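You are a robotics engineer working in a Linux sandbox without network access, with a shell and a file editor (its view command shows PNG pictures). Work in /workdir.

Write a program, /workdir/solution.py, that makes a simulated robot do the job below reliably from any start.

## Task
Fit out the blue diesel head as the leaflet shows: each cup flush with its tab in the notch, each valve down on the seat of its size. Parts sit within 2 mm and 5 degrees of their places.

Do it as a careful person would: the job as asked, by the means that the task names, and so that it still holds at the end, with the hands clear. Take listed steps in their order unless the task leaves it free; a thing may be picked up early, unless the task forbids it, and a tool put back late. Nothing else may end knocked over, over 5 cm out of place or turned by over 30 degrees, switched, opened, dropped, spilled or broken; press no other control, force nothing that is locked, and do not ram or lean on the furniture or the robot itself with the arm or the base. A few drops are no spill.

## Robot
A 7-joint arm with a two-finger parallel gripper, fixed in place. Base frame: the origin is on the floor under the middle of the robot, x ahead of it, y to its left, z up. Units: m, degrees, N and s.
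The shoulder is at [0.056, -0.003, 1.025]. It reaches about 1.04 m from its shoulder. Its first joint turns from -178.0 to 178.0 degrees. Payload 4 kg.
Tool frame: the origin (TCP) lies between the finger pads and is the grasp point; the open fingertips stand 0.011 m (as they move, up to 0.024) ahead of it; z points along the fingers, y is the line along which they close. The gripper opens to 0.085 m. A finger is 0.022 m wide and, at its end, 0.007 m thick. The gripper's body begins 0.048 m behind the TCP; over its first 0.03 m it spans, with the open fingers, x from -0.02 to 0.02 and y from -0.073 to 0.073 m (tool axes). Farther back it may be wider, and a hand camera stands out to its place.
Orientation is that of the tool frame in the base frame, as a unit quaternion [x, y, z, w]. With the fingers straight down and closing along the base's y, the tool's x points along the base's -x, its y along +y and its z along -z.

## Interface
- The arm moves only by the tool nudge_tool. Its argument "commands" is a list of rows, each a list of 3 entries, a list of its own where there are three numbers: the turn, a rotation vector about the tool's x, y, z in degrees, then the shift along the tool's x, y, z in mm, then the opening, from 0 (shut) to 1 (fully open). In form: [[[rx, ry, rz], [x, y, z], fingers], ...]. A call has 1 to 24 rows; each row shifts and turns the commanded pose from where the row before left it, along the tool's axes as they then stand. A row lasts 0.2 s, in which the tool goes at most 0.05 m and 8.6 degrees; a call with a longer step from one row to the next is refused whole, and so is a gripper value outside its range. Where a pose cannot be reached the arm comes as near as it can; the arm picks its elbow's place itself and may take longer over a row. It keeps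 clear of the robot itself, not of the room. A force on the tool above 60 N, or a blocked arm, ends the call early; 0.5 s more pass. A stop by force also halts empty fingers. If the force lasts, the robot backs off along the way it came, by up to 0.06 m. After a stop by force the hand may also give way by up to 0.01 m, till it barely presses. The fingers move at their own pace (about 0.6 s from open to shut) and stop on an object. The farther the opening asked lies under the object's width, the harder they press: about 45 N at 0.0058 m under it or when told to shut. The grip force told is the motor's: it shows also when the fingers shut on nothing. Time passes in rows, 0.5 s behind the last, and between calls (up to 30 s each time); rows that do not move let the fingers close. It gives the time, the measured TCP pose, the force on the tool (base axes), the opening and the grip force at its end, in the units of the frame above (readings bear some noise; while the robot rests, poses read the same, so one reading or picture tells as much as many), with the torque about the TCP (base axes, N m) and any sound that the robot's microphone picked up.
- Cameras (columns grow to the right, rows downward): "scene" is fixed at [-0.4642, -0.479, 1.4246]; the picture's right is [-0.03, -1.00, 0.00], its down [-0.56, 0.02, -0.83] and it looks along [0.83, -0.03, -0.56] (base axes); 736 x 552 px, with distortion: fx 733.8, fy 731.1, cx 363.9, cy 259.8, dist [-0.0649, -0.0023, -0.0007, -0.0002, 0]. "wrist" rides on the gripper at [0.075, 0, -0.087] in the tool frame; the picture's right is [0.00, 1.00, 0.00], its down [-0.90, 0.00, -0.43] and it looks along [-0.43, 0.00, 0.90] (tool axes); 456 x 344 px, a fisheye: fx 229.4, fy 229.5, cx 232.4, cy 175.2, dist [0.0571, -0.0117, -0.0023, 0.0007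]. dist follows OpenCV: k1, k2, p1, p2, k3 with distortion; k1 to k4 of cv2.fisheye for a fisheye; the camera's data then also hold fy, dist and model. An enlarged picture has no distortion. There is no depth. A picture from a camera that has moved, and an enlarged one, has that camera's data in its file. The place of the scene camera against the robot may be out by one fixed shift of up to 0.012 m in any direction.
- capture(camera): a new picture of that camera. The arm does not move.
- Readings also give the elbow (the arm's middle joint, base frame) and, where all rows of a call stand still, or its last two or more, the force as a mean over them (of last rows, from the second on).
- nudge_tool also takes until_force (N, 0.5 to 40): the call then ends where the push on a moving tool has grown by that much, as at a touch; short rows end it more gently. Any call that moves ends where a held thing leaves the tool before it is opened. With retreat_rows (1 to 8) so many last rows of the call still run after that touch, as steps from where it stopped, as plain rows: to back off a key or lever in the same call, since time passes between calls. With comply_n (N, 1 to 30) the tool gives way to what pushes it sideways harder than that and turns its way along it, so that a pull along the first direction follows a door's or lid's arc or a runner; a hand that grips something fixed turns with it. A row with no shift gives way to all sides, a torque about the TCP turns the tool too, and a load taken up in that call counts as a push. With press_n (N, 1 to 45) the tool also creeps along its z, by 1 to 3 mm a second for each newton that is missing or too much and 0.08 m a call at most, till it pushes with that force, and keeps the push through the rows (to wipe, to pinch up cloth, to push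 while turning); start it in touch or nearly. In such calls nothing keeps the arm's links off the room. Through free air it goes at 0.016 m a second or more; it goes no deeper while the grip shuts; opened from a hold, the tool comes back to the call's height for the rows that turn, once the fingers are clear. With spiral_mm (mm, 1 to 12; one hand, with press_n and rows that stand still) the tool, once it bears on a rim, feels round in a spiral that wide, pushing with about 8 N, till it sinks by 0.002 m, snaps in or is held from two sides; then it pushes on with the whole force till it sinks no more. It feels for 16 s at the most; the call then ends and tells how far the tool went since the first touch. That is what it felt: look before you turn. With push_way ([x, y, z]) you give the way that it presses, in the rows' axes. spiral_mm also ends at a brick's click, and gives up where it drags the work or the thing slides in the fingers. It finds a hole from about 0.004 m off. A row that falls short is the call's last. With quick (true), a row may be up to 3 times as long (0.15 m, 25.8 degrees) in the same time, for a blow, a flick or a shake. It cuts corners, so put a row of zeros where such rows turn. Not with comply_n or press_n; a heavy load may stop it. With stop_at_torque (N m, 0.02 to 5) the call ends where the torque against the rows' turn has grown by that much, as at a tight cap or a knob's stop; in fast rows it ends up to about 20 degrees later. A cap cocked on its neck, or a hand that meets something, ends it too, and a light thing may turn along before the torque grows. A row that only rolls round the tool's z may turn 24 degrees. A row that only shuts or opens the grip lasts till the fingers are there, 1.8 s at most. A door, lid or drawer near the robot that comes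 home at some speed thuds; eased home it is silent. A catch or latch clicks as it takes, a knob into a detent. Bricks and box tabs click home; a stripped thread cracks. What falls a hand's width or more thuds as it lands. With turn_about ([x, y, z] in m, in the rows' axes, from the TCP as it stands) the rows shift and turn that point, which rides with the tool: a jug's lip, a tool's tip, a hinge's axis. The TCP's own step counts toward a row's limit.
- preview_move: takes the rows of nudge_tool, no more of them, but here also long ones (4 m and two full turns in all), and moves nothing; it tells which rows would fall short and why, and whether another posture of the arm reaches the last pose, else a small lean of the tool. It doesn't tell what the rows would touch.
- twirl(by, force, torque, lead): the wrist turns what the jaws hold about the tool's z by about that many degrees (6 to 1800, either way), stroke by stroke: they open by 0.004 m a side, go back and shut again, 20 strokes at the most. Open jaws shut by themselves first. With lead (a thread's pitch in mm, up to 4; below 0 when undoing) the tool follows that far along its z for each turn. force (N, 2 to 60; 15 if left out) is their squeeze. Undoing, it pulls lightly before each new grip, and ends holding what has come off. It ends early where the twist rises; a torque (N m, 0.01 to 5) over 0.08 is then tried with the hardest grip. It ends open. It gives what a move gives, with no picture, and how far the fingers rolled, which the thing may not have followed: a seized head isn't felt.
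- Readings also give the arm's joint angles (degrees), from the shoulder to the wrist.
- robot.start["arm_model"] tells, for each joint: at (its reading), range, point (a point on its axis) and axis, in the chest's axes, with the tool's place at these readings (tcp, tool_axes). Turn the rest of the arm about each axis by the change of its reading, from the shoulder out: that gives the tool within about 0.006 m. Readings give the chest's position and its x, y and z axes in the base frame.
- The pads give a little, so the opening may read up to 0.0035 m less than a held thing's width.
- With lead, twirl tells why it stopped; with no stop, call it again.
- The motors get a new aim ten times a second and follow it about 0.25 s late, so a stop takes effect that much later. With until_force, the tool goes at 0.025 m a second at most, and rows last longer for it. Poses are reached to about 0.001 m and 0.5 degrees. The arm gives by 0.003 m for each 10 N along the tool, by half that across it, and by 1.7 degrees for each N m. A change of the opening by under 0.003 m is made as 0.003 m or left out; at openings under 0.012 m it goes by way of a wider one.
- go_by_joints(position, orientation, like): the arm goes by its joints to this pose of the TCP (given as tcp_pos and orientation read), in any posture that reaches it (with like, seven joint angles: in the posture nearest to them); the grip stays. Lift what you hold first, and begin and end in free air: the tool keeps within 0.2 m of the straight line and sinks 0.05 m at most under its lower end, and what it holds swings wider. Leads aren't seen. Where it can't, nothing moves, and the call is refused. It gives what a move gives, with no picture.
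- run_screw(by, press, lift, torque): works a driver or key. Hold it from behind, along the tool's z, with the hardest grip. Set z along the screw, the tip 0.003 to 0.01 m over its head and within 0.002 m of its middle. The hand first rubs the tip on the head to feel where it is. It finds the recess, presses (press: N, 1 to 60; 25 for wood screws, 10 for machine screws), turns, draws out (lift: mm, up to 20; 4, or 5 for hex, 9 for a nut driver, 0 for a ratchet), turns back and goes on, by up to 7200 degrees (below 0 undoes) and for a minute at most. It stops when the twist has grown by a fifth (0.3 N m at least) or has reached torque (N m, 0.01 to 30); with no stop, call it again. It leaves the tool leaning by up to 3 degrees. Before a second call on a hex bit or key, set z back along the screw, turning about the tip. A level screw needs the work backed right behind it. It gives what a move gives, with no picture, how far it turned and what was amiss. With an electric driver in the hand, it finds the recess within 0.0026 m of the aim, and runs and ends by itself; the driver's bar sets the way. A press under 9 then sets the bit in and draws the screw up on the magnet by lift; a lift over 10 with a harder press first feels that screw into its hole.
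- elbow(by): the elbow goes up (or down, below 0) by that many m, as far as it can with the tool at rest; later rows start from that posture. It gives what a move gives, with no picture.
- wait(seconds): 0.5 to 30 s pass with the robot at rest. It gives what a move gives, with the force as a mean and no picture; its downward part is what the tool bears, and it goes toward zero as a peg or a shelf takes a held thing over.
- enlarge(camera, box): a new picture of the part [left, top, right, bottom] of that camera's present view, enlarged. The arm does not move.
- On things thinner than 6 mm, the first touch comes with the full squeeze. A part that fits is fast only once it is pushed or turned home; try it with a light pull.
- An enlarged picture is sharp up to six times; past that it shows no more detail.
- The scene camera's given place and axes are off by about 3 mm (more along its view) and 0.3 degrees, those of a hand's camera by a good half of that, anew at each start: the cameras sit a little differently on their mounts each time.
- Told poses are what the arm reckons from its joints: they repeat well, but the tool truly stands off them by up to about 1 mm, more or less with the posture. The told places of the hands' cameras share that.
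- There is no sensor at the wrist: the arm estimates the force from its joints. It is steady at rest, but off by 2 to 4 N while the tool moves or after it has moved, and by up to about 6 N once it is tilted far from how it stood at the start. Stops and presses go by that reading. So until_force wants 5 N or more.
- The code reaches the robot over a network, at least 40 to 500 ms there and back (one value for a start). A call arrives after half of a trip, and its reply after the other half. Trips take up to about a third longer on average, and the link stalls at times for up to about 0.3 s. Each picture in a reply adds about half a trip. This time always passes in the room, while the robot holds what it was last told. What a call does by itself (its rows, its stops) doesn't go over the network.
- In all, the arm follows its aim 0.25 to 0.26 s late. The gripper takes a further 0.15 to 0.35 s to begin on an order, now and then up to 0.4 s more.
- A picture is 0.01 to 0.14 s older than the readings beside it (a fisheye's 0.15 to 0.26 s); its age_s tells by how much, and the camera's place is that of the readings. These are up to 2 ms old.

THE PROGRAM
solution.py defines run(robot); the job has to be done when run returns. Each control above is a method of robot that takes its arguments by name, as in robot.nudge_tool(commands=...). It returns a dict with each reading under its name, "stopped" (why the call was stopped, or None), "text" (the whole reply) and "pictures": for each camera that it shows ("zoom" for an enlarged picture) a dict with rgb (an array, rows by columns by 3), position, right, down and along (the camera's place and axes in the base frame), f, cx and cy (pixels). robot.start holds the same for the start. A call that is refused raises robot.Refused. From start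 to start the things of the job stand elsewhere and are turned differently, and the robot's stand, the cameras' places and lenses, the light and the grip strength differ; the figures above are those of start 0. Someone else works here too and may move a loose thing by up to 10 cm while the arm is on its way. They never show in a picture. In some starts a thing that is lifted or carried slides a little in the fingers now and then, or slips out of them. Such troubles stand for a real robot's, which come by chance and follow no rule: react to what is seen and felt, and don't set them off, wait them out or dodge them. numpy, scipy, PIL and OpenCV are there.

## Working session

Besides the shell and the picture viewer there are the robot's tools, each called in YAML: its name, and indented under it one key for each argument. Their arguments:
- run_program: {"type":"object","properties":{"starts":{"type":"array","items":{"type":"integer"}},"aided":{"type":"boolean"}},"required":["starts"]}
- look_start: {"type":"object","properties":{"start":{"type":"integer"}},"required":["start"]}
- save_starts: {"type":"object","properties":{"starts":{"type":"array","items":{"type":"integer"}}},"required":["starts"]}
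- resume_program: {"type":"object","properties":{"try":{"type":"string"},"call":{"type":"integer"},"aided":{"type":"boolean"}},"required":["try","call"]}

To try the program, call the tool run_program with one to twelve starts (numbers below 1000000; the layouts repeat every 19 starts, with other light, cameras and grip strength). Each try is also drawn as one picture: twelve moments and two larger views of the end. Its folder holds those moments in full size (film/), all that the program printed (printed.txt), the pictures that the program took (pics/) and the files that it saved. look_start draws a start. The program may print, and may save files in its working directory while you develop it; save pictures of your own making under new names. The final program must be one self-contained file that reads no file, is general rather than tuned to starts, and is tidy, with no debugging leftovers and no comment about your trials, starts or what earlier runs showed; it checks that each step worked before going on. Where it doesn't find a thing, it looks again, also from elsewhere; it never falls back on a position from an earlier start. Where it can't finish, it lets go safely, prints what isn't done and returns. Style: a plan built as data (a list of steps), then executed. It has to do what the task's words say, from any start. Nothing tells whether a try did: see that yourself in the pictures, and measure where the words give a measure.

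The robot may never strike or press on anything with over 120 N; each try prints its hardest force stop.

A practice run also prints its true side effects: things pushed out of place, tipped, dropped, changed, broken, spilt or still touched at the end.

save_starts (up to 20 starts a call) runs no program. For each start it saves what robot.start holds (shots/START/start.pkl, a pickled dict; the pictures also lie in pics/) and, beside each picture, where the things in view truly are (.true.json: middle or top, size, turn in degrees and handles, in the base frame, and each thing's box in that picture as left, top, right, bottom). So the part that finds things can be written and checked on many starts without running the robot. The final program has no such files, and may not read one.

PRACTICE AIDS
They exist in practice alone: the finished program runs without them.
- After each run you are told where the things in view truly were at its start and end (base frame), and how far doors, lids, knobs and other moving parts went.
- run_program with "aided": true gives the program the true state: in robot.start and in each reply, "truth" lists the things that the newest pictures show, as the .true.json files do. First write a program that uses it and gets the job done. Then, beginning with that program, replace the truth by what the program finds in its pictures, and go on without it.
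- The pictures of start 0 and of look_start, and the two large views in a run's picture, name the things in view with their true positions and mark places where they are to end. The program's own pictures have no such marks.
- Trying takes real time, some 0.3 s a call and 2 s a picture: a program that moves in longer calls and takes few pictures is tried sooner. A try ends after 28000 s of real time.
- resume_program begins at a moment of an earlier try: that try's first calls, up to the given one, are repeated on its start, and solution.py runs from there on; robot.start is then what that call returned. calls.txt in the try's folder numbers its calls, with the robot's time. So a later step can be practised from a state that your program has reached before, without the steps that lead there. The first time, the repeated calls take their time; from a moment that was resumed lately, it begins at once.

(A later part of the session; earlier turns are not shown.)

```bash
cd /workdir && ls && wc -l src/*.py && cat dev/build.sh && cat src/a_model.py src/b_view.py
```

```text
__pycache__
bak
dev
pics
runs
shots
solution.py
src
start0
  132 src/a_model.py
  260 src/b_view.py
   29 src/c_head.py
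  190 src/d_parts.py
  170 src/d_room.py
  234 src/e_hand.py
  163 src/e_plan.py
  532 src/f_job.py
   30 src/z_dev.py
 1740 total
#!/bin/bash
cd /workdir
if [ "$1" = final ]; then python3 dev/final.py; else cat src/[a-z]_*.py > solution.py; fi
python3 -m py_compile solution.py && wc -l solution.py
"""Fit three precombustion cups and six valves into the diesel head.

The head is found in the pictures and the hand camera is calibrated on it.
Each part is then found, gripped, measured in the fingers against the head,
set in, pressed home and checked. Lengths are in metres, angles in degrees.
"""
import copy
from contextlib import suppress
from dataclasses import dataclass, replace
from itertools import product

import cv2
import numpy as np
from scipy import ndimage
from scipy.optimize import least_squares
from scipy.spatial.transform import Rotation

MM = 0.001
UP = np.array([0.0, 0.0, 1.0])

# The head, in its own frame: origin in the middle of the deck, y toward the notches.
DECK_HALF = (135 * MM, 60 * MM)
DECK_OVER_BENCH = 115 * MM
CASTING_HEIGHT, PLATE_HEIGHT, BOLT_HEIGHT = 66 * MM, 8 * MM, 14 * MM
PLATE_RIM = np.array([15 * MM, 0.0])    # how far the base plate stands out from under the deck
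BENCH_HEIGHT, BLOCK_HEIGHT = 0.74, 40 * MM
CYLINDERS = (-80 * MM, 0.0, 80 * MM)
POCKET_Y, POCKET_RADIUS = 25 * MM, 14.25 * MM
SEAT_Y, GUIDE_DEPTH = -14 * MM, 18 * MM
DRILLINGS = (
    [(x * MM, y * MM, 5 * MM) for x in (-120, -40, 40, 120) for y in (-46, 42)]
    + [(c + x * MM, 51 * MM, 2.9 * MM) for c in CYLINDERS for x in (-27, 27)]
    + [(c, -49 * MM, 2.9 * MM) for c in CYLINDERS])


@dataclass(frozen=True)
class Kind:
    """A kind of part. Its frame lies in the middle of its top face, z up, a cup's tab along x."""
    name: str
    radius: float
    face: float      # radius of its top face, inside the chamfer
    length: float
    stands: float    # height of its top over the bench while it waits
    place: tuple     # where it belongs, from the middle line of its cylinder


CUP = Kind("cup", 14 * MM, 13.9 * MM, 18 * MM, 18 * MM, (0.0, POCKET_Y))
LARGE = Kind("large valve", 18 * MM, 17.55 * MM, 98 * MM, 104 * MM, (18.5 * MM, SEAT_Y))
SMALL = Kind("small valve", 14 * MM, 13.68 * MM, 98 * MM, 104 * MM, (-20.5 * MM, SEAT_Y))
KINDS = (CUP, LARGE, SMALL)
STEM_RADIUS, RIM_HEIGHT = 3.5 * MM, 1.6 * MM
TAB_HALF, TAB_END, TAB_HEIGHT, CHAMFER = 2.4 * MM, 18.4 * MM, 3 * MM, 1.1 * MM
SLOT_X, SLOT_RADIUS, SLOT_HALF = -5.2 * MM, 3.25 * MM, 2.95 * MM


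# ---------------------------------------------------------------- poses

def pose(position=(0, 0, 0), axes=None):
    out = np.eye(4)
    out[:3, 3] = position
    if axes is not None:
        out[:3, :3] = axes
    return out


def turn(axis, degrees):
    return pose(axes=Rotation.from_euler(axis, degrees, degrees=True).as_matrix())


def level(position, yaw):
    return pose(position) @ turn("z", yaw)


def twist(six):
    """The pose for a shift (m) and a rotation vector (rad)."""
    return pose(six[:3], Rotation.from_rotvec(six[3:]).as_matrix())


def untwist(frame):
    return np.r_[frame[:3, 3], Rotation.from_matrix(frame[:3, :3]).as_rotvec()]


def inverse(frame):
    return pose(-frame[:3, :3].T @ frame[:3, 3], frame[:3, :3].T)


def carry(frame, points):
    return np.asarray(points, float) @ frame[:3, :3].T + frame[:3, 3]


def carry_each(frames, points):
    return points @ np.swapaxes(frames[:, :3, :3], 1, 2) + frames[:, None, :3, 3]


def lifted(frame, height):
    return pose(UP * height) @ frame


def bearing(vector):
    return np.degrees(np.arctan2(vector[..., 1], vector[..., 0]))


def heading(degrees):
    return np.array([np.cos(np.radians(degrees)), np.sin(np.radians(degrees)), 0.0])


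def wrap(degrees):
    return (degrees + 180) % 360 - 180


def tilt_of(frame):
    return np.degrees(np.arccos(np.clip(frame[2, 2], -1, 1)))


def gap_between(one, other):
    """The distance and the angle between two poses."""
    six = untwist(inverse(one) @ other)
    return np.linalg.norm(six[:3]), np.degrees(np.linalg.norm(six[3:]))


def unit(vectors):
    return vectors / (np.linalg.norm(vectors, axis=-1, keepdims=True) + 1e-12)


def span(low, high, step):
    return np.arange(low, high + step / 2, step)


def corners(low, high):
    return np.array([(x, y, z) for x in (low[0], high[0]) for y in (low[1], high[1])
                     for z in (low[2], high[2])], float)


# ---------------------------------------------------------------- pictures

class View:
    """A picture with its camera. `mount` corrects the camera's told pose."""

    def __init__(self, picture, mount=np.eye(4)):
        self.rgb = np.asarray(picture["rgb"], np.float32)
        u, _, vt = np.linalg.svd(np.array([picture[k] for k in ("right", "down", "along")], float).T)
        self.told = pose(picture["position"], u @ vt)
        self.pose = self.told @ mount
        self.focal = np.array([picture["f"], picture.get("fy", picture["f"])], float)
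        self.centre = np.array([picture["cx"], picture["cy"]], float)
        self.lens = picture.get("model")
        self.dist = np.array(picture.get("dist", []), float)
        self.free = np.ones(self.rgb.shape[:2], np.uint8)
        if self.lens == "fisheye":
            lit = cv2.blur(self.rgb.max(axis=2), (5, 5)) > 4
            self.free = cv2.erode(lit.astype(np.uint8), np.ones((5, 5)))
        self.whole = self.free
        self.blurred = {}

    @property
    def eye(self):
        return self.pose[:3, 3]

    def project(self, points):
        local = (np.asarray(points, float) - self.eye) @ self.pose[:3, :3]
        if self.lens == "fisheye":
            off = np.hypot(local[..., 0], local[..., 1]) + 1e-12
            angle = np.minimum(np.arctan2(off, local[..., 2]), 1.5)
            bent = angle * np.polyval(np.r_[self.dist[3::-1], 1], angle ** 2)
            flat = local[..., :2] * (bent / off)[..., None]
        else:
            flat = local[..., :2] / np.maximum(local[..., 2:], 1e-3)
            if self.dist.any():
                k1, k2, p1, p2, k3 = self.dist
                x, y = flat[..., 0], flat[..., 1]
                r2 = np.minimum(x * x + y * y, 1.0)
                gain = 1 + k1 * r2 + k2 * r2 ** 2 + k3 * r2 ** 3
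                flat = np.stack([x * gain + 2 * p1 * x * y + p2 * (r2 + 2 * x * x),
                                 y * gain + p1 * (r2 + 2 * y * y) + 2 * p2 * x * y], -1)
        return flat * self.focal + self.centre

    def sample(self, image, pixels, how=cv2.INTER_LINEAR):
        """The image's values at a two-dimensional array of pixel places."""
        pixels = np.clip(pixels, -1e4, 1e4).astype(np.float32)
        return cv2.remap(image, pixels[..., 0], pixels[..., 1], how)

    def without(self, things):
        """The same view, less what lies behind the hull of each of these sets of points."""
        view = copy.copy(self)
        view.free = self.free.copy()
        for points in things:
            hull = cv2.convexHull(np.clip(self.project(points), -1e4, 1e4).astype(np.int32))
            cv2.fillConvexPoly(view.free, hull, 0)
        return view

    def layers(self, blur):
        """Brightness and two colour differences in linear light, in which blur leaves edges in place."""
        blur = round(blur, 1)
        if blur not in self.blurred:
            light = ((self.rgb + 4) / 128) ** 2.2
            layers = np.dstack([light.mean(axis=2), 0.7 * (light[..., 0] - light[..., 2]),
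                                0.5 * (light[..., 1] - light[..., 0])])
            self.blurred[blur] = cv2.GaussianBlur(layers, (0, 0), blur)
        return self.blurred[blur]

    def pixel_size(self, point):
        return np.linalg.norm(point - self.eye) / self.focal[0]


class Chart:
    """A picture laid onto a level plane: a map of all that lies at one height."""

    def __init__(self, view, middle, half, cell):
        count = int(half / cell)
        steps = np.arange(-count, count + 1) * cell
        x, y = np.meshgrid(steps, steps)
        self.points = np.stack([x, y, 0 * x], -1) + middle
        pixels = view.project(self.points)
        shrink = cell / view.pixel_size(middle)
        rgb = cv2.GaussianBlur(view.rgb, (0, 0), 0.4 * shrink) if shrink > 1.5 else view.rgb
        self.rgb = view.sample(rgb, pixels)
        self.seen = view.sample(view.free, pixels, cv2.INTER_NEAREST).astype(np.float32)
        self.cell = cell

    def grid(self, half):
        count = int(half / self.cell)
        return np.meshgrid(*[np.arange(-count, count + 1) * self.cell] * 2)

    def match(self, image, pattern, half, yaws, noise, least_seen=0.6):
        """Normalised correlation with a turned pattern: the best score and yaw for each cell."""
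        x, y = self.grid(half)
        image = image * self.seen
        best, best_yaw = np.full(image.shape, -1.0), np.zeros(image.shape)

        def spread(layer, kernel):
            return cv2.filter2D(layer, -1, kernel.astype(np.float32), borderType=cv2.BORDER_CONSTANT)

        for yaw in yaws:
            c, s, _ = heading(yaw)
            value, weight = pattern(c * x + s * y, c * y - s * x)
            value = cv2.GaussianBlur(value.astype(np.float32), (0, 0), 0.7)
            weight = weight / weight.sum()
            share = np.maximum(spread(self.seen, weight), 1e-3)
            mean, own = spread(image, weight) / share, spread(self.seen, weight * value) / share
            spreads = np.maximum(spread(image * image, weight) / share - mean ** 2, 0) + noise ** 2
            own_spread = np.maximum(spread(self.seen, weight * value ** 2) / share - own ** 2, 1e-3)
            score = (spread(image, weight * value) / share - mean * own) / np.sqrt(spreads * own_spread)
            score = np.where(share > least_seen, score * np.sqrt(share), -1)
            best_yaw[score > best] = yaw
            best = np.maximum(best, score)
        return best, best_yaw

    def peaks(self, score, least, apart):
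        """Cells where the score peaks, the best first."""
        top = ndimage.maximum_filter(score, 2 * int(apart / self.cell) + 1)
        cells = zip(*np.nonzero((score == top) & (score > least)))
        return sorted(cells, key=lambda cell: -score[cell])


def brightness(rgb):
    return np.log(rgb.mean(axis=-1) + 12)


def warmth(rgb):
    return (rgb[..., 0] + rgb[..., 1] - 2 * rgb[..., 2]) / (rgb.sum(axis=-1) + 30)


# ---------------------------------------------------------------- fitting outlines to edges
# An outline is an array of rows: point (3), direction along the edge (3), and a sign that is
# 1 where the picture must be brighter to the right of that direction, seen from above,
# -1 where it must be darker and 0 where it may be either.

AXES = ("x", "y", "z", "rx", "ry", "rz")
MM_AND_DEGREES = np.r_[[MM] * 3, [np.radians(1)] * 3]


def arc(x, y, z, radius, count, sign=0, start=0, end=360):
    angle = np.radians(start + (np.arange(count) + 0.5) / count * (end - start))
    c, s, one = np.cos(angle), np.sin(angle), np.ones(count)
    return np.stack([x + radius * c, y + radius * s, z * one, -s, c, 0 * one, sign * one], 1)


def line(start, end, count, sign=0):
    start, end = np.array(start, float), np.array(end, float)
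    points = start + ((np.arange(count) + 0.5) / count)[:, None] * (end - start)
    return np.c_[points, np.tile(np.r_[unit(end - start), sign], (count, 1))]


def moved(frame, outline):
    return np.c_[carry(frame, outline[:, :3]), outline[:, 3:6] @ frame[:3, :3].T, outline[:, 6]]


def trace(view, frames, outline):
    """The outline's pixels in one or many frames, with the directions along and across it."""
    spin = np.swapaxes(frames[..., :3, :3], -1, -2)
    points = outline[:, :3] @ spin + frames[..., None, :3, 3]
    pixels = view.project(points)
    along = unit(view.project(points + 1e-4 * outline[:, 3:6] @ spin) - pixels)
    return pixels, along, np.stack([-along[..., 1], along[..., 0]], -1)


def edge_strength(slope, light, sign):
    """How marked a change of light is to the eye; zero where it runs the wrong way."""
    return 2.6 * np.linalg.norm(slope, axis=-1) / (light + 0.01) ** 0.77 * (slope[..., 0] * sign >= 0)


def edge_scores(view, outline, frames, step):
    """For many frames, about `step` apart: how well the outline lies on edges, from 0 to 1."""
    frames = np.array(frames)
    blur = max(0.7 * step / view.pixel_size(frames[0, :3, 3]), 0.8)
    layers, scores = view.layers(blur), []
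    for some in np.array_split(frames, len(frames) // 1000 + 1):
        pixels, along, normal = trace(view, some, outline)
        right, left, ahead, behind = (view.sample(layers, pixels + blur * way)
                                      for way in (normal, -normal, along, -along))
        light = (right[..., 0] + left[..., 0]) / 2
        marked = edge_strength(right - left, light, outline[:, 6]) - edge_strength(ahead - behind, light, 0)
        seen = view.sample(view.free, pixels, cv2.INTER_NEAREST)
        scores.append(np.sum(np.tanh(np.maximum(marked, 0) / 0.6) * seen, axis=1)
                      / np.maximum(seen.sum(axis=1), 0.7 * len(outline)))
    return np.concatenate(scores)


def find_edges(view, frame, outline, reach):
    """For each point of the outline: its pixel, its normal and the way to the best edge along it."""
    pixels, along, normal = trace(view, frame, outline)
    steps = np.arange(-reach - 1, reach + 1.01, 0.5)
    across = pixels[:, None] + steps[None, :, None] * normal[:, None]
    profile = sum(view.sample(view.layers(0.7), across + side * along[:, None]) for side in (-1.2, 0, 1.2)) / 3
    light = ndimage.uniform_filter1d(profile[..., 0], 25, axis=1)[:, 1:-1]
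    strength = edge_strength(profile[:, 2:] - profile[:, :-2], light, outline[:, 6:])
    steps = steps[1:-1]
    rows = np.arange(len(outline))
    best = np.argmax((strength * np.exp(-0.5 * (steps / reach) ** 2))[:, 1:-1], axis=1) + 1
    before, top, after = (strength[rows, best + k] for k in (-1, 0, 1))
    shift = np.clip(0.5 * (before - after) / np.minimum(before - 2 * top + after, -1e-6), -1, 1)
    seen = view.sample(view.free, across, cv2.INTER_NEAREST).all(axis=1)
    return pixels, normal, steps[best] + 0.5 * shift, top, seen


def fit_outline(sights, frame, doubt, reach):
    """Move a frame till its outlines lie on the edges in one or more pictures.

    `sights` pairs each view with its outline. `doubt` holds how far the frame may be off along and
    about its own axes (mm, degrees), `reach` how far an outline may be off (m). Gives the frame and
    the share of the outlines that fits.
    """
    scale = np.array(doubt, float) * MM_AND_DEGREES + 1e-9
    start, state = frame, np.zeros(6)
    reach = float(np.clip(reach / sights[0][0].pixel_size(frame[:3, 3]), 2, 24))
    for reach in np.r_[np.geomspace(reach, 2, 6), 2, 2]:
        edges = [find_edges(view, frame, outline, reach) for view, outline in sights]
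        pixels, normal, offset, strength, seen = (np.concatenate(column) for column in zip(*edges))
        if seen.sum() < 20:
            return frame, 0.0
        trust = seen * np.clip(strength / 0.3, 0, 1) ** 2

        def misses(at):
            trial = start @ twist(at * scale)
            now = np.vstack([view.project(carry(trial, outline[:, :3])) for view, outline in sights])
            return np.sum((now - pixels) * normal, axis=1) - offset

        miss = misses(state)
        slopes = np.stack([(misses(state + 1e-3 * e) - miss) * 1e3 for e in np.eye(6)], 1)
        step = np.zeros(6)
        for width in np.geomspace(reach, max(0.2 * reach, 0.4), 6):
            weight = trust / (1 + ((miss + slopes @ step) / width) ** 2) ** 2 / max(0.25 * reach, 0.6) ** 2
            step = -np.linalg.solve(slopes.T @ (slopes * weight[:, None]) + np.eye(6),
                                    slopes.T @ (miss * weight) + state)
        state = state + step
        frame = start @ twist(state * scale)
    fits = seen & (np.abs(misses(state)) < 1.2) & (strength > 0.12)
    return frame, fits.sum() / max(seen.sum(), 0.25 * len(seen))


def trial_moves(ranges):
    """All shifts (mm) and turns (degrees) in ranges (low, high, step), named as in AXES."""
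    moves = np.stack(np.meshgrid(*[span(*ranges.get(name, (0, 0, 1))) for name in AXES]), -1)
    moves = moves.reshape(-1, 6) * MM_AND_DEGREES
    trials = np.tile(np.eye(4), (len(moves), 1, 1))
    trials[:, :3, 3] = moves[:, :3]
    trials[:, :3, :3] = Rotation.from_rotvec(moves[:, 3:]).as_matrix()
    return trials


def locate(view, outline, frame, ranges, pivot=None):
    """Try a frame at all moves in these ranges, then fit it finely; gives it with its edge score.

    The moves go along and about the axes of `pivot`, or else the frame's own.
    """
    pivot = frame if pivot is None else pivot
    inner = inverse(pivot) @ frame
    outline, trials = moved(inner, outline), pivot @ trial_moves(ranges)
    steps = [ranges.get(name, (0, 0, 0))[2] for name in AXES]
    best = trials[np.argmax(edge_scores(view, outline, trials, max(*steps[:3], 0.3) * MM))]
    best, _ = fit_outline([(view, outline)], best, steps, 0.3 * MM)
    return best @ inner, edge_scores(view, outline, [best], 0.3 * MM)[0]
```

```bash
cd /workdir && cat src/f_job.py
```

```text
# ---------------------------------------------------------------- the job

# Points of the head's frame to look down on: first the usual ones, then others.
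SURVEYS = (((0.24, 0.08), (0.12, 0.13), (-0.04, 0.15), (-0.2, 0.1)),
           ((0.2, 0.03), (0.28, 0.14), (0.06, 0.2), (-0.12, 0.2), (-0.28, 0.02), (-0.02, 0.05)))
FLUSH, ALIGNED = 1.2 * MM, 3.0


class Job:
    def __init__(self, robot):
        self.robot = robot
        self.hand = Hand(robot)
        self.head = None
        self.room = None
        self.space = None
        self.free = {kind: list(range(len(CYLINDERS))) for kind in KINDS}
        self.held = None    # the pose, in the tool frame, of the part that the hand carries
        self.misled = []    # points at which a part was sighted but not found
        self.left = []      # the pose in which the hand last left a part on the bench
        self.failed = []    # tool poses in which taking a part did not work

    @property
    def deck(self):
        return self.head[2, 3]

    def place_of(self, kind, cylinder, head):
        return head @ level((CYLINDERS[cylinder] + kind.place[0], kind.place[1], 0), 90)

    def travel(self, goal, carried=None):
        """Go to the goal over all things; a cup is kept as low as they allow, since it rolls if it falls far."""
        def spare(tools):
            points = np.vstack(hand_blocks(self.hand.width) + [hull_of(CUP, self.held, 5 * MM)])
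            return self.space.headroom(carry_each(tools, points)) - 20 * MM

        height = self.deck + 60 * MM + (carried.length - 20 * MM if carried else 0)
        self.hand.travel(goal, height, spare if carried is CUP else None)

    # ------------------------------------------------ the head

    def sight_head(self):
        """Rough poses of the head with their scores: from the scene camera, then from the hand."""
        hand, height = self.hand, BENCH_HEIGHT + DECK_OVER_BENCH
        scene = View(self.robot.start["pictures"]["scene"])
        middle = scene.eye + scene.pose[:3, 2] * (height - scene.eye[2]) / scene.pose[2, 2]
        yield spot_head(scene, middle, 0.6, np.arange(0, 360, 4))
        for aside in (0, -35, 35, -70, 70):
            point = np.r_[hand.shoulder[:2], height] + 0.6 * heading(hand.outward(middle) + aside)
            hand.travel(hand.lookout(point, height + 0.25), height + 0.25)
            yield spot_head(hand.glance(), point, 0.4, np.arange(0, 360, 4))
            yield spot_head(View(self.robot.capture(camera="scene")["pictures"]["scene"]),
                            middle, 0.6, np.arange(0, 360, 4))

    def find_head(self):
        hand = self.hand
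        for rough, score in self.sight_head():
            log("rough head", desc(rough), score)
            if score > 0.5:
                self.head = rough
                self.travel(hand.lookout(rough[:3, 3], self.deck + 0.08, -140))
                view = hand.glance()
                rough, _ = spot_head(view, rough[:3, 3], 0.2, bearing(rough[:3, 0]) + span(-6, 6, 2))
                self.head, share = fit_outline([(view, deck_outline())], rough, (3, 3, 5, 0.3, 0.3, 2), 4 * MM)
                log("head", desc(self.head), share)
                if share > 0.6:
                    return
        raise Trouble("the head was not found")

    def calibrate(self):
        """Find how the hand camera sits on its mount, from views of the deck with the hand turned."""
        hand, seen = self.hand, []
        for swing, lean in ((-150, 25), (-100, 0), (-30, 0), (-80, 20), (-150, 5)):
            self.travel(hand.lookout(self.head[:3, 3], self.deck + 0.07, swing, lean))
            view = hand.study(carry(self.head, corners((-0.09, -0.055, 0), (0.09, 0.055, 0))))
            head, share = fit_outline([(view, deck_outline())], self.head, (4, 4, 4, 1, 1, 1), 6 * MM)
            log("cal", desc(head), share)
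            if share > 0.6:
                seen.append((view.told, inverse(view.pose) @ head))
        if len(seen) < 3:
            raise Trouble("the deck could not be measured")
        rough = self.head
        spread = np.repeat((0.4, 0.06), 3) * MM_AND_DEGREES
        play = np.repeat((1.5, 0.2), 3) * MM_AND_DEGREES

        def misses(state):
            mount, head = twist(state[:6]), rough @ twist(state[6:])
            return np.concatenate([state[:6] / play] + [
                untwist(inverse(head) @ told @ mount @ relative) / spread for told, relative in seen])

        result = least_squares(misses, np.zeros(12), x_scale=1e-3, loss="soft_l1", f_scale=2)
        hand.mount, self.head = twist(result.x[:6]), rough @ twist(result.x[6:])
        log("mount", result.x[:3] / MM, np.degrees(result.x[3:6]), desc(self.head), np.round(result.fun[6:], 1))

    def feel_deck(self):
        """Touch the deck with the fingertips: the pictures leave its height least sure."""
        hand = self.hand
        spot = carry(self.head, (CYLINDERS[2] / 2, POCKET_Y - 3 * MM, FINGERTIP + 8 * MM))
        hand.set_jaws(0)
        for _ in range(3):
            self.travel(stance(spot, hand.outward(spot) - 150))
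            touched = not hand.shift(-UP * 14 * MM, 0.7 * MM, until_force=5)
            rise = hand.pose[2, 3] - FINGERTIP - self.deck
            log("felt", rise / MM, hand.reply["force"], touched)
            hand.shift(UP * 20 * MM, 10 * MM)
            if touched and abs(rise) < 3 * MM:
                self.head = lifted(self.head, rise)
                hand.mount = inverse(hand.camera) @ pose((0, 0, -rise)) @ hand.camera @ hand.mount
                return
        raise Trouble("the deck was not felt where it was seen")

    def look_at_cylinder(self, cylinder, hidden=()):
        """The head's pose in a picture of one cylinder, so that the arm's own errors drop out."""
        view = self.hand.study(carry(self.head, corners((-0.06, -0.052, 0), (0.06, 0.06, 0))
                                     + (CYLINDERS[cylinder], 0, 0)))
        head, share = fit_outline([(view.without(hidden), deck_outline())], self.head,
                                  (1.5, 1.5, 0.3, 0.1, 0.1, 0.2), 2.5 * MM)
        log("head here", (head[:3, 3] - self.head[:3, 3]) / MM, desc(head), share)
        return head if share > 0.5 else self.head

    # ------------------------------------------------ finding a part

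    def survey(self, points):
        views = []
        for x, y in points:
            self.travel(self.hand.lookout(carry(self.head, (x, y, -0.08)), self.deck + 0.1))
            views.append(self.hand.glance())
        self.room = Room(self.head, views, [kind for kind in KINDS if self.free[kind]])

    def examine(self, kind, guess):
        """The pose of a part that may lie in any way, from three sides; None if it is not there."""
        hand, middle, views = self.hand, middle_of(kind, guess), []
        floor, hidden = self.room.bench, [casting_of(self.head, CASTING_HEIGHT)]
        if middle[2] > self.deck - 10 * MM:
            floor, hidden = self.deck, []
        for lean, slant in ((0, (-0.1, 0.5)), (20, (0.55, 0)), (0, (-0.1, -0.5))):
            self.travel(hand.lookout(middle, self.deck + 0.08, lean=lean, slant=slant))
            self.room.views.append(hand.glance())
            views.append(hand.study(hull_of(kind, guess, 18 * MM)).without(hidden))
        if kind is CUP:
            part, score = fit_fallen_cup(views, middle, floor)
        else:
            guesses = [level(middle, end + yaw) @ pose(-middle) @ guess for end in (0, 180) for yaw in span(-10, 10, 2)]
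            part, score = fit_body(kind, views, guesses, dict(x=(-12, 12, 2), y=(-12, 12, 2), z=(-2, 8, 2)))
        log("examined", kind.name, desc(part), "middle", middle_of(kind, part) / MM, "x", part[:3, 0], score, truth(hand, part))
        if score < (0.58 if kind is CUP else 0.4):
            self.misled.append(middle)
            return None
        return part

    def believable(self, kind, guess, forgiven=0):
        return sum(np.linalg.norm(middle_of(kind, guess) - point) < 15 * MM for point in self.misled) <= forgiven

    def fallen(self, kind):
        """Rough poses of parts that may have fallen, the likeliest first."""
        if kind is CUP:
            seated = [self.place_of(CUP, c, self.head) for c in range(len(CYLINDERS)) if c not in self.free[CUP]]
            guesses = [pose(middle) @ centred(CUP) for middle in self.room.spot_fallen_cups(seated)]
        else:
            guesses = self.room.spot_fallen_valves(kind)
        return self.left + [guess for guess in guesses if self.believable(kind, guess)][:4]

    def plan(self, kind, part):
        places = {c: self.place_of(kind, c, self.head) for c in self.free[kind]}
        self.space = Space(self.room, kind, part)
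        return plan_move(self.hand, self.space, kind, part, places, self.failed)

    def moves(self, kind):
        """Moves for the parts in view: first for one that lies on the deck, last for others that have fallen."""
        wanted = len(self.free[kind])
        upright = [part for part in self.room.upright[kind] if self.believable(kind, part, 1)][:wanted]
        fallen = self.fallen(kind) if len(upright) < wanted else []
        urgent = int(bool(fallen) and over_deck(self.head, middle_of(kind, fallen[0])))

        def examined(guesses):
            parts = (self.examine(kind, guess) for guess in guesses if self.believable(kind, guess))
            return (self.plan(kind, part) for part in parts if part is not None)

        yield from examined(fallen[:urgent])
        yield from sorted((self.plan(kind, part) for part in upright), key=lambda move: move.cost)
        yield from examined(fallen[urgent:])

    def choose_move(self, kind):
        """Look round, if need be from elsewhere too, and choose what to do next."""
        for points in SURVEYS:
            self.survey(points)
            for move in self.moves(kind):
                if np.isfinite(move.cost):
                    return move
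            self.misled.clear()
        raise Missing(f"no {kind.name} was found that the hand can take")

    def measure(self, kind, guess):
        """The exact pose of a part that is near the guess and lies as the guess does, or None."""
        if tilt_of(guess) > 6:
            view = self.hand.study(hull_of(kind, guess, 14 * MM))
            part, score = locate(view, body_outline(kind, guess, view.eye), guess,
                                 dict(x=(-4, 4, 0.5), y=(-4, 4, 0.5)), pose(guess[:3, 3]))
            log("measure fallen", kind.name, (part[:3, 3] - guess[:3, 3]) / MM, score)
            return part if score > 0.45 else None
        view = self.hand.study(carry(guess, arc(0, 0, 0, 32 * MM, 8)[:, :3]))
        ranges = dict(x=(-2, 2, 0.4), y=(-2, 2, 0.4), **(dict(rz=(-9, 9, 3)) if kind is CUP else {}))
        for rough, _ in spot_parts(view, kind, guess[:3, 3], 12 * MM, 0.7 if kind is CUP else 0.4)[:2]:
            part, score = locate(view, top_outline(kind, rough, view.eye), rough, ranges)
            log("measure", kind.name, desc(part), _, score, (part[:3, 3] - guess[:3, 3]) / MM, truth(self.hand, part))
            if score > (0.8 if kind is CUP else 0.55) and np.linalg.norm(part[:3, 3] - guess[:3, 3]) < 20 * MM:
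                return level(part[:3, 3], bearing((part if kind is CUP else guess)[:3, 0]))
        return None

    # ------------------------------------------------ taking it

    def approach(self, kind, move):
        """Hover over the part and look at it again; gives the move as it now has to be made.

        A cup that does not show well from there is examined from other sides instead.
        """
        examined = False
        for _ in range(3):
            goal = move.part @ move.grip.tool
            self.hand.opening = move.grip.opening / FULL_OPENING
            self.travel(lifted(goal, 35 * MM))
            part = self.measure(kind, move.part)
            if part is not None and np.all(np.less(gap_between(part, move.part), (5 * MM, 10))):
                return replace(move, part=part)
            if part is None and examined:
                return move
            if part is None and kind is CUP:
                part, examined = self.examine(kind, move.part), True
            if part is None:
                self.misled.append(middle_of(kind, move.part))
                self.failed.append(goal)
                break
            move = self.plan(kind, part)
            if not np.isfinite(move.cost):
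                break
        raise Trouble("it is not where it was seen")

    def pick(self, kind, move):
        """Grip the part and lift it clear."""
        hand, goal = self.hand, move.part @ move.grip.tool
        self.failed.append(goal)
        hand.move(lifted(goal, 20 * MM))
        if not hand.move(goal, 3 * MM, until_force=7):
            log("! touched", (hand.pose[2, 3] - goal[2, 3]) / MM, hand.reply["force"])
            if hand.pose[2, 3] > goal[2, 3] + 3 * MM:
                raise Trouble("the fingers met something beside it")
            goal = lifted(goal, hand.pose[2, 3] - goal[2, 3] + 1 * MM)
        hand.settle(goal, inverse(move.grip.tool)[:3, 3], 0.7 * MM)
        hand.set_jaws(0)
        if abs(hand.width - move.grip.width + 1 * MM) > (3 if move.grip.final else 8) * MM or hand.width < 3 * MM:
            raise Trouble("it is not between the fingers")
        held = inverse(hand.pose) @ move.part
        if move.cylinder is None:
            held[1, 3] -= middle_of(kind, held)[1]
        else:
            ahead = dict(x=(-3, 3, 0.3)) if tilt_of(move.part) < 45 else dict(z=(-5, 5, 0.3))
            turns = dict(rz=(-6, 6, 2)) if kind is CUP else {}
            with suppress(Trouble):    # the deck may hide it here; it is measured again over its place
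                held = self.top_in_hand(kind, held, y=(-3, 3, 0.3), **ahead, **turns)
        log("gripped", hand.width, hand.reply["force"], held[:3, 3] / MM, (hand.pose @ held)[:3, 3] / MM, truth(hand))
        if not hand.shift(UP * (20 * MM if kind is CUP else 45 * MM), 6 * MM):
            raise Trouble("it did not come up with the fingers")
        self.held = held
        self.failed.pop()

    def top_in_hand(self, kind, held, **ranges):
        """The held part's pose in the tool frame, from its top; the ranges go along the hand's heading."""
        hand = self.hand
        around = hull_of(kind, hand.pose @ held, 9 * MM)
        view = hand.study(around if kind is CUP else np.vstack([around[:12], around[:12] - UP * 14 * MM]))
        view.free = view.whole
        frame = hand.pose @ held
        square = frame @ turn("z", yaw_of(inverse(held)))
        outline = top_outline(kind, frame, view.eye)
        if kind is CUP:
            outline = np.vstack([outline, foot_outline(kind, frame, view.eye)])
        outline = outline[np.abs(carry(inverse(square) @ frame, outline[:, :3])[:, 1]) < kind.radius - 1.5 * MM]
        found, score = locate(view, outline, frame, ranges, square)
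        log("top in hand", untwist(inverse(square) @ found @ inverse(frame) @ square) / MM_AND_DEGREES, score)
        if kind is CUP and "z" in ranges:
            ranges = dict(x=(-3, 3, 0.5), y=(0, 0, 0.3), z=(-3, 3, 0.5), rx=(0, 0, 0.5), ry=(-5, 5, 1), rz=(0, 0, 1))
            found, score = locate(view, outline, found, ranges, found @ inverse(frame) @ square)
            log("free in hand", untwist(inverse(square) @ found @ inverse(frame) @ square) / MM_AND_DEGREES, score)
        if score < 0.4:
            raise Trouble("it is not seen between the fingers")
        return inverse(hand.pose) @ found

    def tip_in_hand(self, kind, held):
        """The held valve's pose in the tool frame, from where its tip shows against the deck."""
        hand = self.hand
        view = hand.study(hull_of(kind, hand.pose @ held, 14 * MM)[12:])
        frame = hand.pose @ held
        found, score = locate(view, foot_outline(kind, frame, view.eye), frame,
                              dict(rx=(-6, 6, 0.17), ry=(-6, 6, 0.17)))
        log("tip", np.degrees(untwist(inverse(frame) @ found)[3:]), score)
        if score < 0.6:
            raise Trouble("its stem is not seen")
        return inverse(hand.pose) @ found

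    def release(self, width):
        self.hand.set_jaws(width + 1 * MM)
        self.hand.set_jaws(width + 10 * MM)
        self.held = None
        self.hand.shift(UP * 40 * MM, 10 * MM)

    def set_down(self, kind, rest):
        """Leave the held part on the bench in that pose."""
        hand = self.hand
        self.travel(lifted(rest @ inverse(self.held), 16 * MM), kind)
        hand.shift(-UP * 21 * MM, 1.2 * MM, until_force=7)
        log("set down", desc(hand.pose @ self.held), "for", desc(rest), hand.reply["force"], hand.width, truth(hand))
        self.release(hand.width + 2 * MM)
        self.left = [rest]
        log("left", truth(hand, rest))

    def put_aside(self, kind):
        """Leave the held part on a free spot, as flat as the grip allows."""
        hand = self.hand
        hand.shift(UP * max(self.deck + 40 * MM + kind.length - hand.pose[2, 3], 0), 10 * MM)
        space = Space(self.room, kind, hand.pose @ self.held)
        grip = Grip(inverse(self.held), hand.width, 0)
        for slope in (0, 8, 25):
            rests = [lifted(rest @ turn("y", slope), 4 * MM + kind.length * heading(slope)[1])
                     for rest in resting_poses(hand, space, kind)]
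            costs = efforts(hand, space, rests, [grip]) if rests else np.inf
            if np.isfinite(np.min(costs)):
                self.set_down(kind, rests[np.argmin(costs)])
                return

    def let_go(self, kind):
        """Empty the hand safely and draw it back."""
        hand = self.hand
        for _ in range(4):
            if self.held is None or hand.width < 3 * MM:
                self.held = None
                hand.set_jaws(max(hand.opening * FULL_OPENING, hand.width + 10 * MM))
                hand.shift(UP * 20 * MM, 10 * MM)
                return
            with suppress(Trouble):
                self.put_aside(kind)
        raise Missing(f"there is no room to put the {kind.name} down, so the hand keeps it")

    # ------------------------------------------------ setting it in

    def tool_for(self, kind, place):
        """The tool pose that brings the held part to that place; a valve may be turned any way."""
        if kind is not CUP:
            upright = level(place[:3, 3], 0) @ inverse(self.held)
            place = level(place[:3, 3], self.hand.outward(place[:3, 3]) - 148 - yaw_of(upright))
        return place @ inverse(self.held)

    def line_up(self, kind, cylinder):
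        """Measure the part in the fingers, where it may have slid; gives its place as seen from over it."""
        hand, place = self.hand, self.place_of(kind, cylinder, self.head)
        if kind is CUP:
            self.travel(lifted(self.tool_for(kind, place), kind.length + 14 * MM), kind)
            self.held = self.top_in_hand(kind, self.held, y=(-3, 3, 0.3), z=(-11, 4, 0.3), rz=(-2, 2, 2))
        else:
            plain = self.head @ level((CYLINDERS[cylinder] + np.sign(kind.place[0]) * 36 * MM, 28 * MM, 0), 90)
            self.travel(lifted(self.tool_for(kind, plain), kind.length + 28 * MM), kind)
            self.held = self.top_in_hand(kind, self.held, y=(-3, 3, 0.3), z=(-23, 4, 0.3))
            hand.move(lifted(self.tool_for(kind, plain), kind.length + 14 * MM), 10 * MM)
            self.held = self.tip_in_hand(kind, self.held)
            hand.move(lifted(self.tool_for(kind, place), kind.length + 8 * MM), 10 * MM)
        log("in hand", self.held[:3, 3] / MM, desc(hand.pose @ self.held), truth(hand))
        head = self.look_at_cylinder(cylinder, [hull_of(kind, hand.pose @ self.held, 2 * MM)])
        return self.place_of(kind, cylinder, head)

    def enter(self, kind, place):
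        """Lower the part's foot into its bore; tells whether it went in."""
        hand, home = self.hand, self.tool_for(kind, place)
        mouth, aim, enough = (0.0, 6 * MM, 3.5 * MM) if kind is CUP else (-GUIDE_DEPTH, 9 * MM, 6 * MM)
        foot = carry(self.held, -UP * kind.length)

        def depth():
            return place[2, 3] + mouth - carry(hand.pose, foot)[2]

        hand.move(lifted(home, kind.length + mouth + 3 * MM), 8 * MM)
        hand.settle(lifted(home, kind.length + mouth + 2 * MM), foot, 0.4 * MM)
        hand.shift(-UP * (aim - depth()), 0.7 * MM, until_force=6)
        log("first", depth() > enough, depth() / MM, hand.reply["force"], (carry(hand.pose, foot) - place[:3, 3]) / MM, truth(hand))
        if depth() < enough and kind is CUP:
            hand.rest(4, press_n=8, spiral_mm=3, push_way=[float(v) for v in -hand.pose[2, :3]])
            log("spiral", depth() / MM, hand.reply["force"], (carry(hand.pose, foot) - place[:3, 3]) / MM, hand.reply["stopped"])
            hand.spin(foot, wrap(yaw_of(home) - yaw_of(hand.pose)))
        if hand.width < 3 * MM:
            raise Trouble("it has slipped out of the fingers")
        return depth() > enough

    def insert(self, kind, cylinder):
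        hand = self.hand
        for _ in range(4):
            if self.enter(kind, self.line_up(kind, cylinder)):
                if hand.lowest > self.deck + 2 * MM:
                    hand.shift(UP * (self.deck + 1 * MM - hand.lowest), 3 * MM, until_force=8)
                log("down", (hand.lowest - self.deck) / MM, (carry(hand.pose, self.held[:3, 3])[2] - self.deck) / MM, hand.reply["force"], truth(hand))
                self.release(2 * kind.radius)
                return
            hand.shift(UP * (30 * MM), 6 * MM)
        raise Trouble("it does not go in")

    def check(self, kind, cylinder):
        """How high the part stands over its place and how far it is turned; None if it is not there."""
        hand = self.hand
        middle = carry(self.head, (CYLINDERS[cylinder], 0, 0))
        self.travel(hand.lookout(middle, self.deck + 0.06, lean=20, slant=(0.7, 0)))
        place = self.place_of(kind, cylinder, self.look_at_cylinder(cylinder))
        view = hand.study(hull_of(kind, place, 10 * MM)[:12])
        outline = top_outline(kind, place, view.eye) if kind is CUP else arc(0, 0, 0, kind.face, 80)
        frame, score = locate(view, outline, place, dict(
            x=(0, 0, 0.1), y=(0, 0, 0.1), z=(-1, 16, 0.3), **(dict(rz=(-30, 30, 2)) if kind is CUP else {})))
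        if kind is CUP:    # the notch may hide an edge of the tab, so the slot tells its turn better
            frame, _ = fit_outline([(view, face_outline())], frame, (0.2, 0.2, 0.2, 0, 0, 3), 0.5 * MM)
            inner = edge_scores(view, slot_outline(), [frame], 0.3 * MM)[0]
            there = inner > 0.5
        else:
            throat = arc(0, 0, -4 * MM, kind.radius - 4 * MM, 40, 1)    # it shows in an empty seat alone
            inner = edge_scores(view, throat, place @ trial_moves(dict(z=(-2, 2, 0.4))), 0.5 * MM).max()
            there = score > inner + 0.15
        off = untwist(inverse(place) @ frame)
        log("check", kind.name, cylinder, off[:3] / MM, np.degrees(off[5]), score, inner, truth(hand, place))
        return (off[2], np.degrees(off[5])) if there else None

    def touch(self, kind, cylinder, height, width, angle):
        """Bring the fingertips, that far apart, down on a place till they touch; leaves room to turn by that angle."""
        hand, spot = self.hand, self.place_of(kind, cylinder, self.head)[:3, 3]
        hand.opening = width / FULL_OPENING
        for lean in (0, 8, 16, 24):    # the hand leans only where the arm is too short for it to stand upright
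            over = stance(spot + UP * (height + 4 * MM), hand.outward(spot) - 143 - angle / 2, lean)
            over = over @ pose((-min(lean, 9) * MM, 0, -FINGERTIP))
            if hand.slack(lifted(over, 10 * MM)) > 0:
                break
        self.travel(over)
        hand.settle(over, UP * FINGERTIP, 0.5 * MM)
        hand.shift(-UP * (height + 8 * MM), 1 * MM, until_force=6)

    def press(self, kind, cylinder, height, angle):
        """Press on the part with the shut fingertips and turn them by that angle; gives its height as felt."""
        hand, still = self.hand, np.zeros(3)
        self.touch(kind, cylinder, height, 0.0, angle)
        log("press", hand.reply["force"], (hand.pose[2, 3] - FINGERTIP - self.deck) / MM, truth(hand), yaw_of(hand.pose))
        hand.send([((0, 0, -angle / 6), still)] * 6 + [(still, still)] * 2, press_n=8)
        log("turned", angle, hand.reply["force"], (hand.lowest - self.deck) / MM, truth(hand), yaw_of(hand.pose))
        return hand.lowest - self.deck

    def turn_by_rim(self, cylinder, height, angle):
        """Take a cup whose tab lies on the deck by its rim, and turn it by that angle."""
        hand = self.hand
        self.touch(CUP, cylinder, height, 2 * CUP.radius + 8 * MM, angle)
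        log("rim", hand.reply["force"], (hand.pose[2, 3] - FINGERTIP - self.deck) / MM, truth(hand), yaw_of(hand.pose))
        hand.set_jaws(2 * CUP.radius - 2 * MM)
        log("rim held", hand.width, hand.reply["force"], (hand.pose[2, 3] - FINGERTIP - self.deck) / MM, truth(hand), yaw_of(hand.pose))
        hand.spin(UP * FINGERTIP, angle)
        log("rim turned", angle, hand.width, hand.reply["force"], truth(hand), yaw_of(hand.pose))
        self.release(2 * CUP.radius)

    def seat(self, kind, cylinder):
        """Check a place, and press and turn its part till it sits right; tells whether a part is there."""
        slip, before, felt = 3.5, None, np.inf
        for tries in range(12):
            found = self.check(kind, cylinder)
            if found is None:
                return False
            height, angle = found
            if min(height, felt) < FLUSH and abs(angle) < min(ALIGNED + 0.2 * tries, 4.5):
                return True
            with suppress(Trouble, self.robot.Refused):
                if kind is not CUP:
                    felt = self.press(kind, cylinder, height, 0)
                elif min(height, felt) > FLUSH and abs(angle) > 5.5 and tries % 3 < 2:
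                    self.turn_by_rim(cylinder, height, -angle)
                else:
                    if before is not None:
                        slip = slip + 2 if angle * before > 0 else slip / 2
                    before = angle
                    felt = self.press(kind, cylinder, height, -angle - slip * np.sign(angle))
        raise Trouble(f"the {kind.name} of cylinder {cylinder + 1} does not sit right")

    # ------------------------------------------------ steps of the plan

    def fit(self, kind):
        """Bring one more part of this kind to a free place in the head."""
        self.misled, self.left, self.failed = [], [], []
        for _ in range(16):
            cylinder = None
            try:
                move = self.approach(kind, self.choose_move(kind))
                self.pick(kind, move)
                cylinder = move.cylinder
                if cylinder is None:
                    self.set_down(kind, move.rest)
                else:
                    self.insert(kind, cylinder)
            except (Trouble, self.robot.Refused) as trouble:
                log("TROUBLE", trouble)
                print(f"{kind.name}: {trouble}; trying again")
                self.let_go(kind)
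            if cylinder is not None and self.seat(kind, cylinder):
                self.free[kind].remove(cylinder)
                return
        raise Trouble(f"the {kind.name} could not be fitted")

    def inspect(self):
        wrong = [f"the {kind.name} of cylinder {cylinder + 1}" for cylinder in range(len(CYLINDERS))
                 for kind in KINDS if not self.seat(kind, cylinder)]
        if wrong:
            raise Trouble("missing: " + ", ".join(wrong))

    def withdraw(self):
        self.hand.move(self.hand.drawn_in(lifted(self.hand.pose, 0.08)))


PLAN = [
    ("find the head", Job.find_head, ()),
    ("calibrate the hand camera", Job.calibrate, ()),
    ("feel the height of the deck", Job.feel_deck, ()),
    *[(f"fit {kind.name} {number}", Job.fit, (kind,)) for kind in KINDS for number in (1, 2, 3)],
    ("check all nine places", Job.inspect, ()),
]


def run(robot):
    job = Job(robot)
    for index, (name, action, arguments) in enumerate(PLAN):
        try:
            action(job, *arguments)
        except (Trouble, Missing, robot.Refused) as trouble:
            print(f"Stopped at '{name}': {trouble}.")
            print("Not done: " + "; ".join(step[0] for step in PLAN[index:]) + ".")
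            break
    else:
        print("All cups and valves are fitted.")
    job.withdraw()
```

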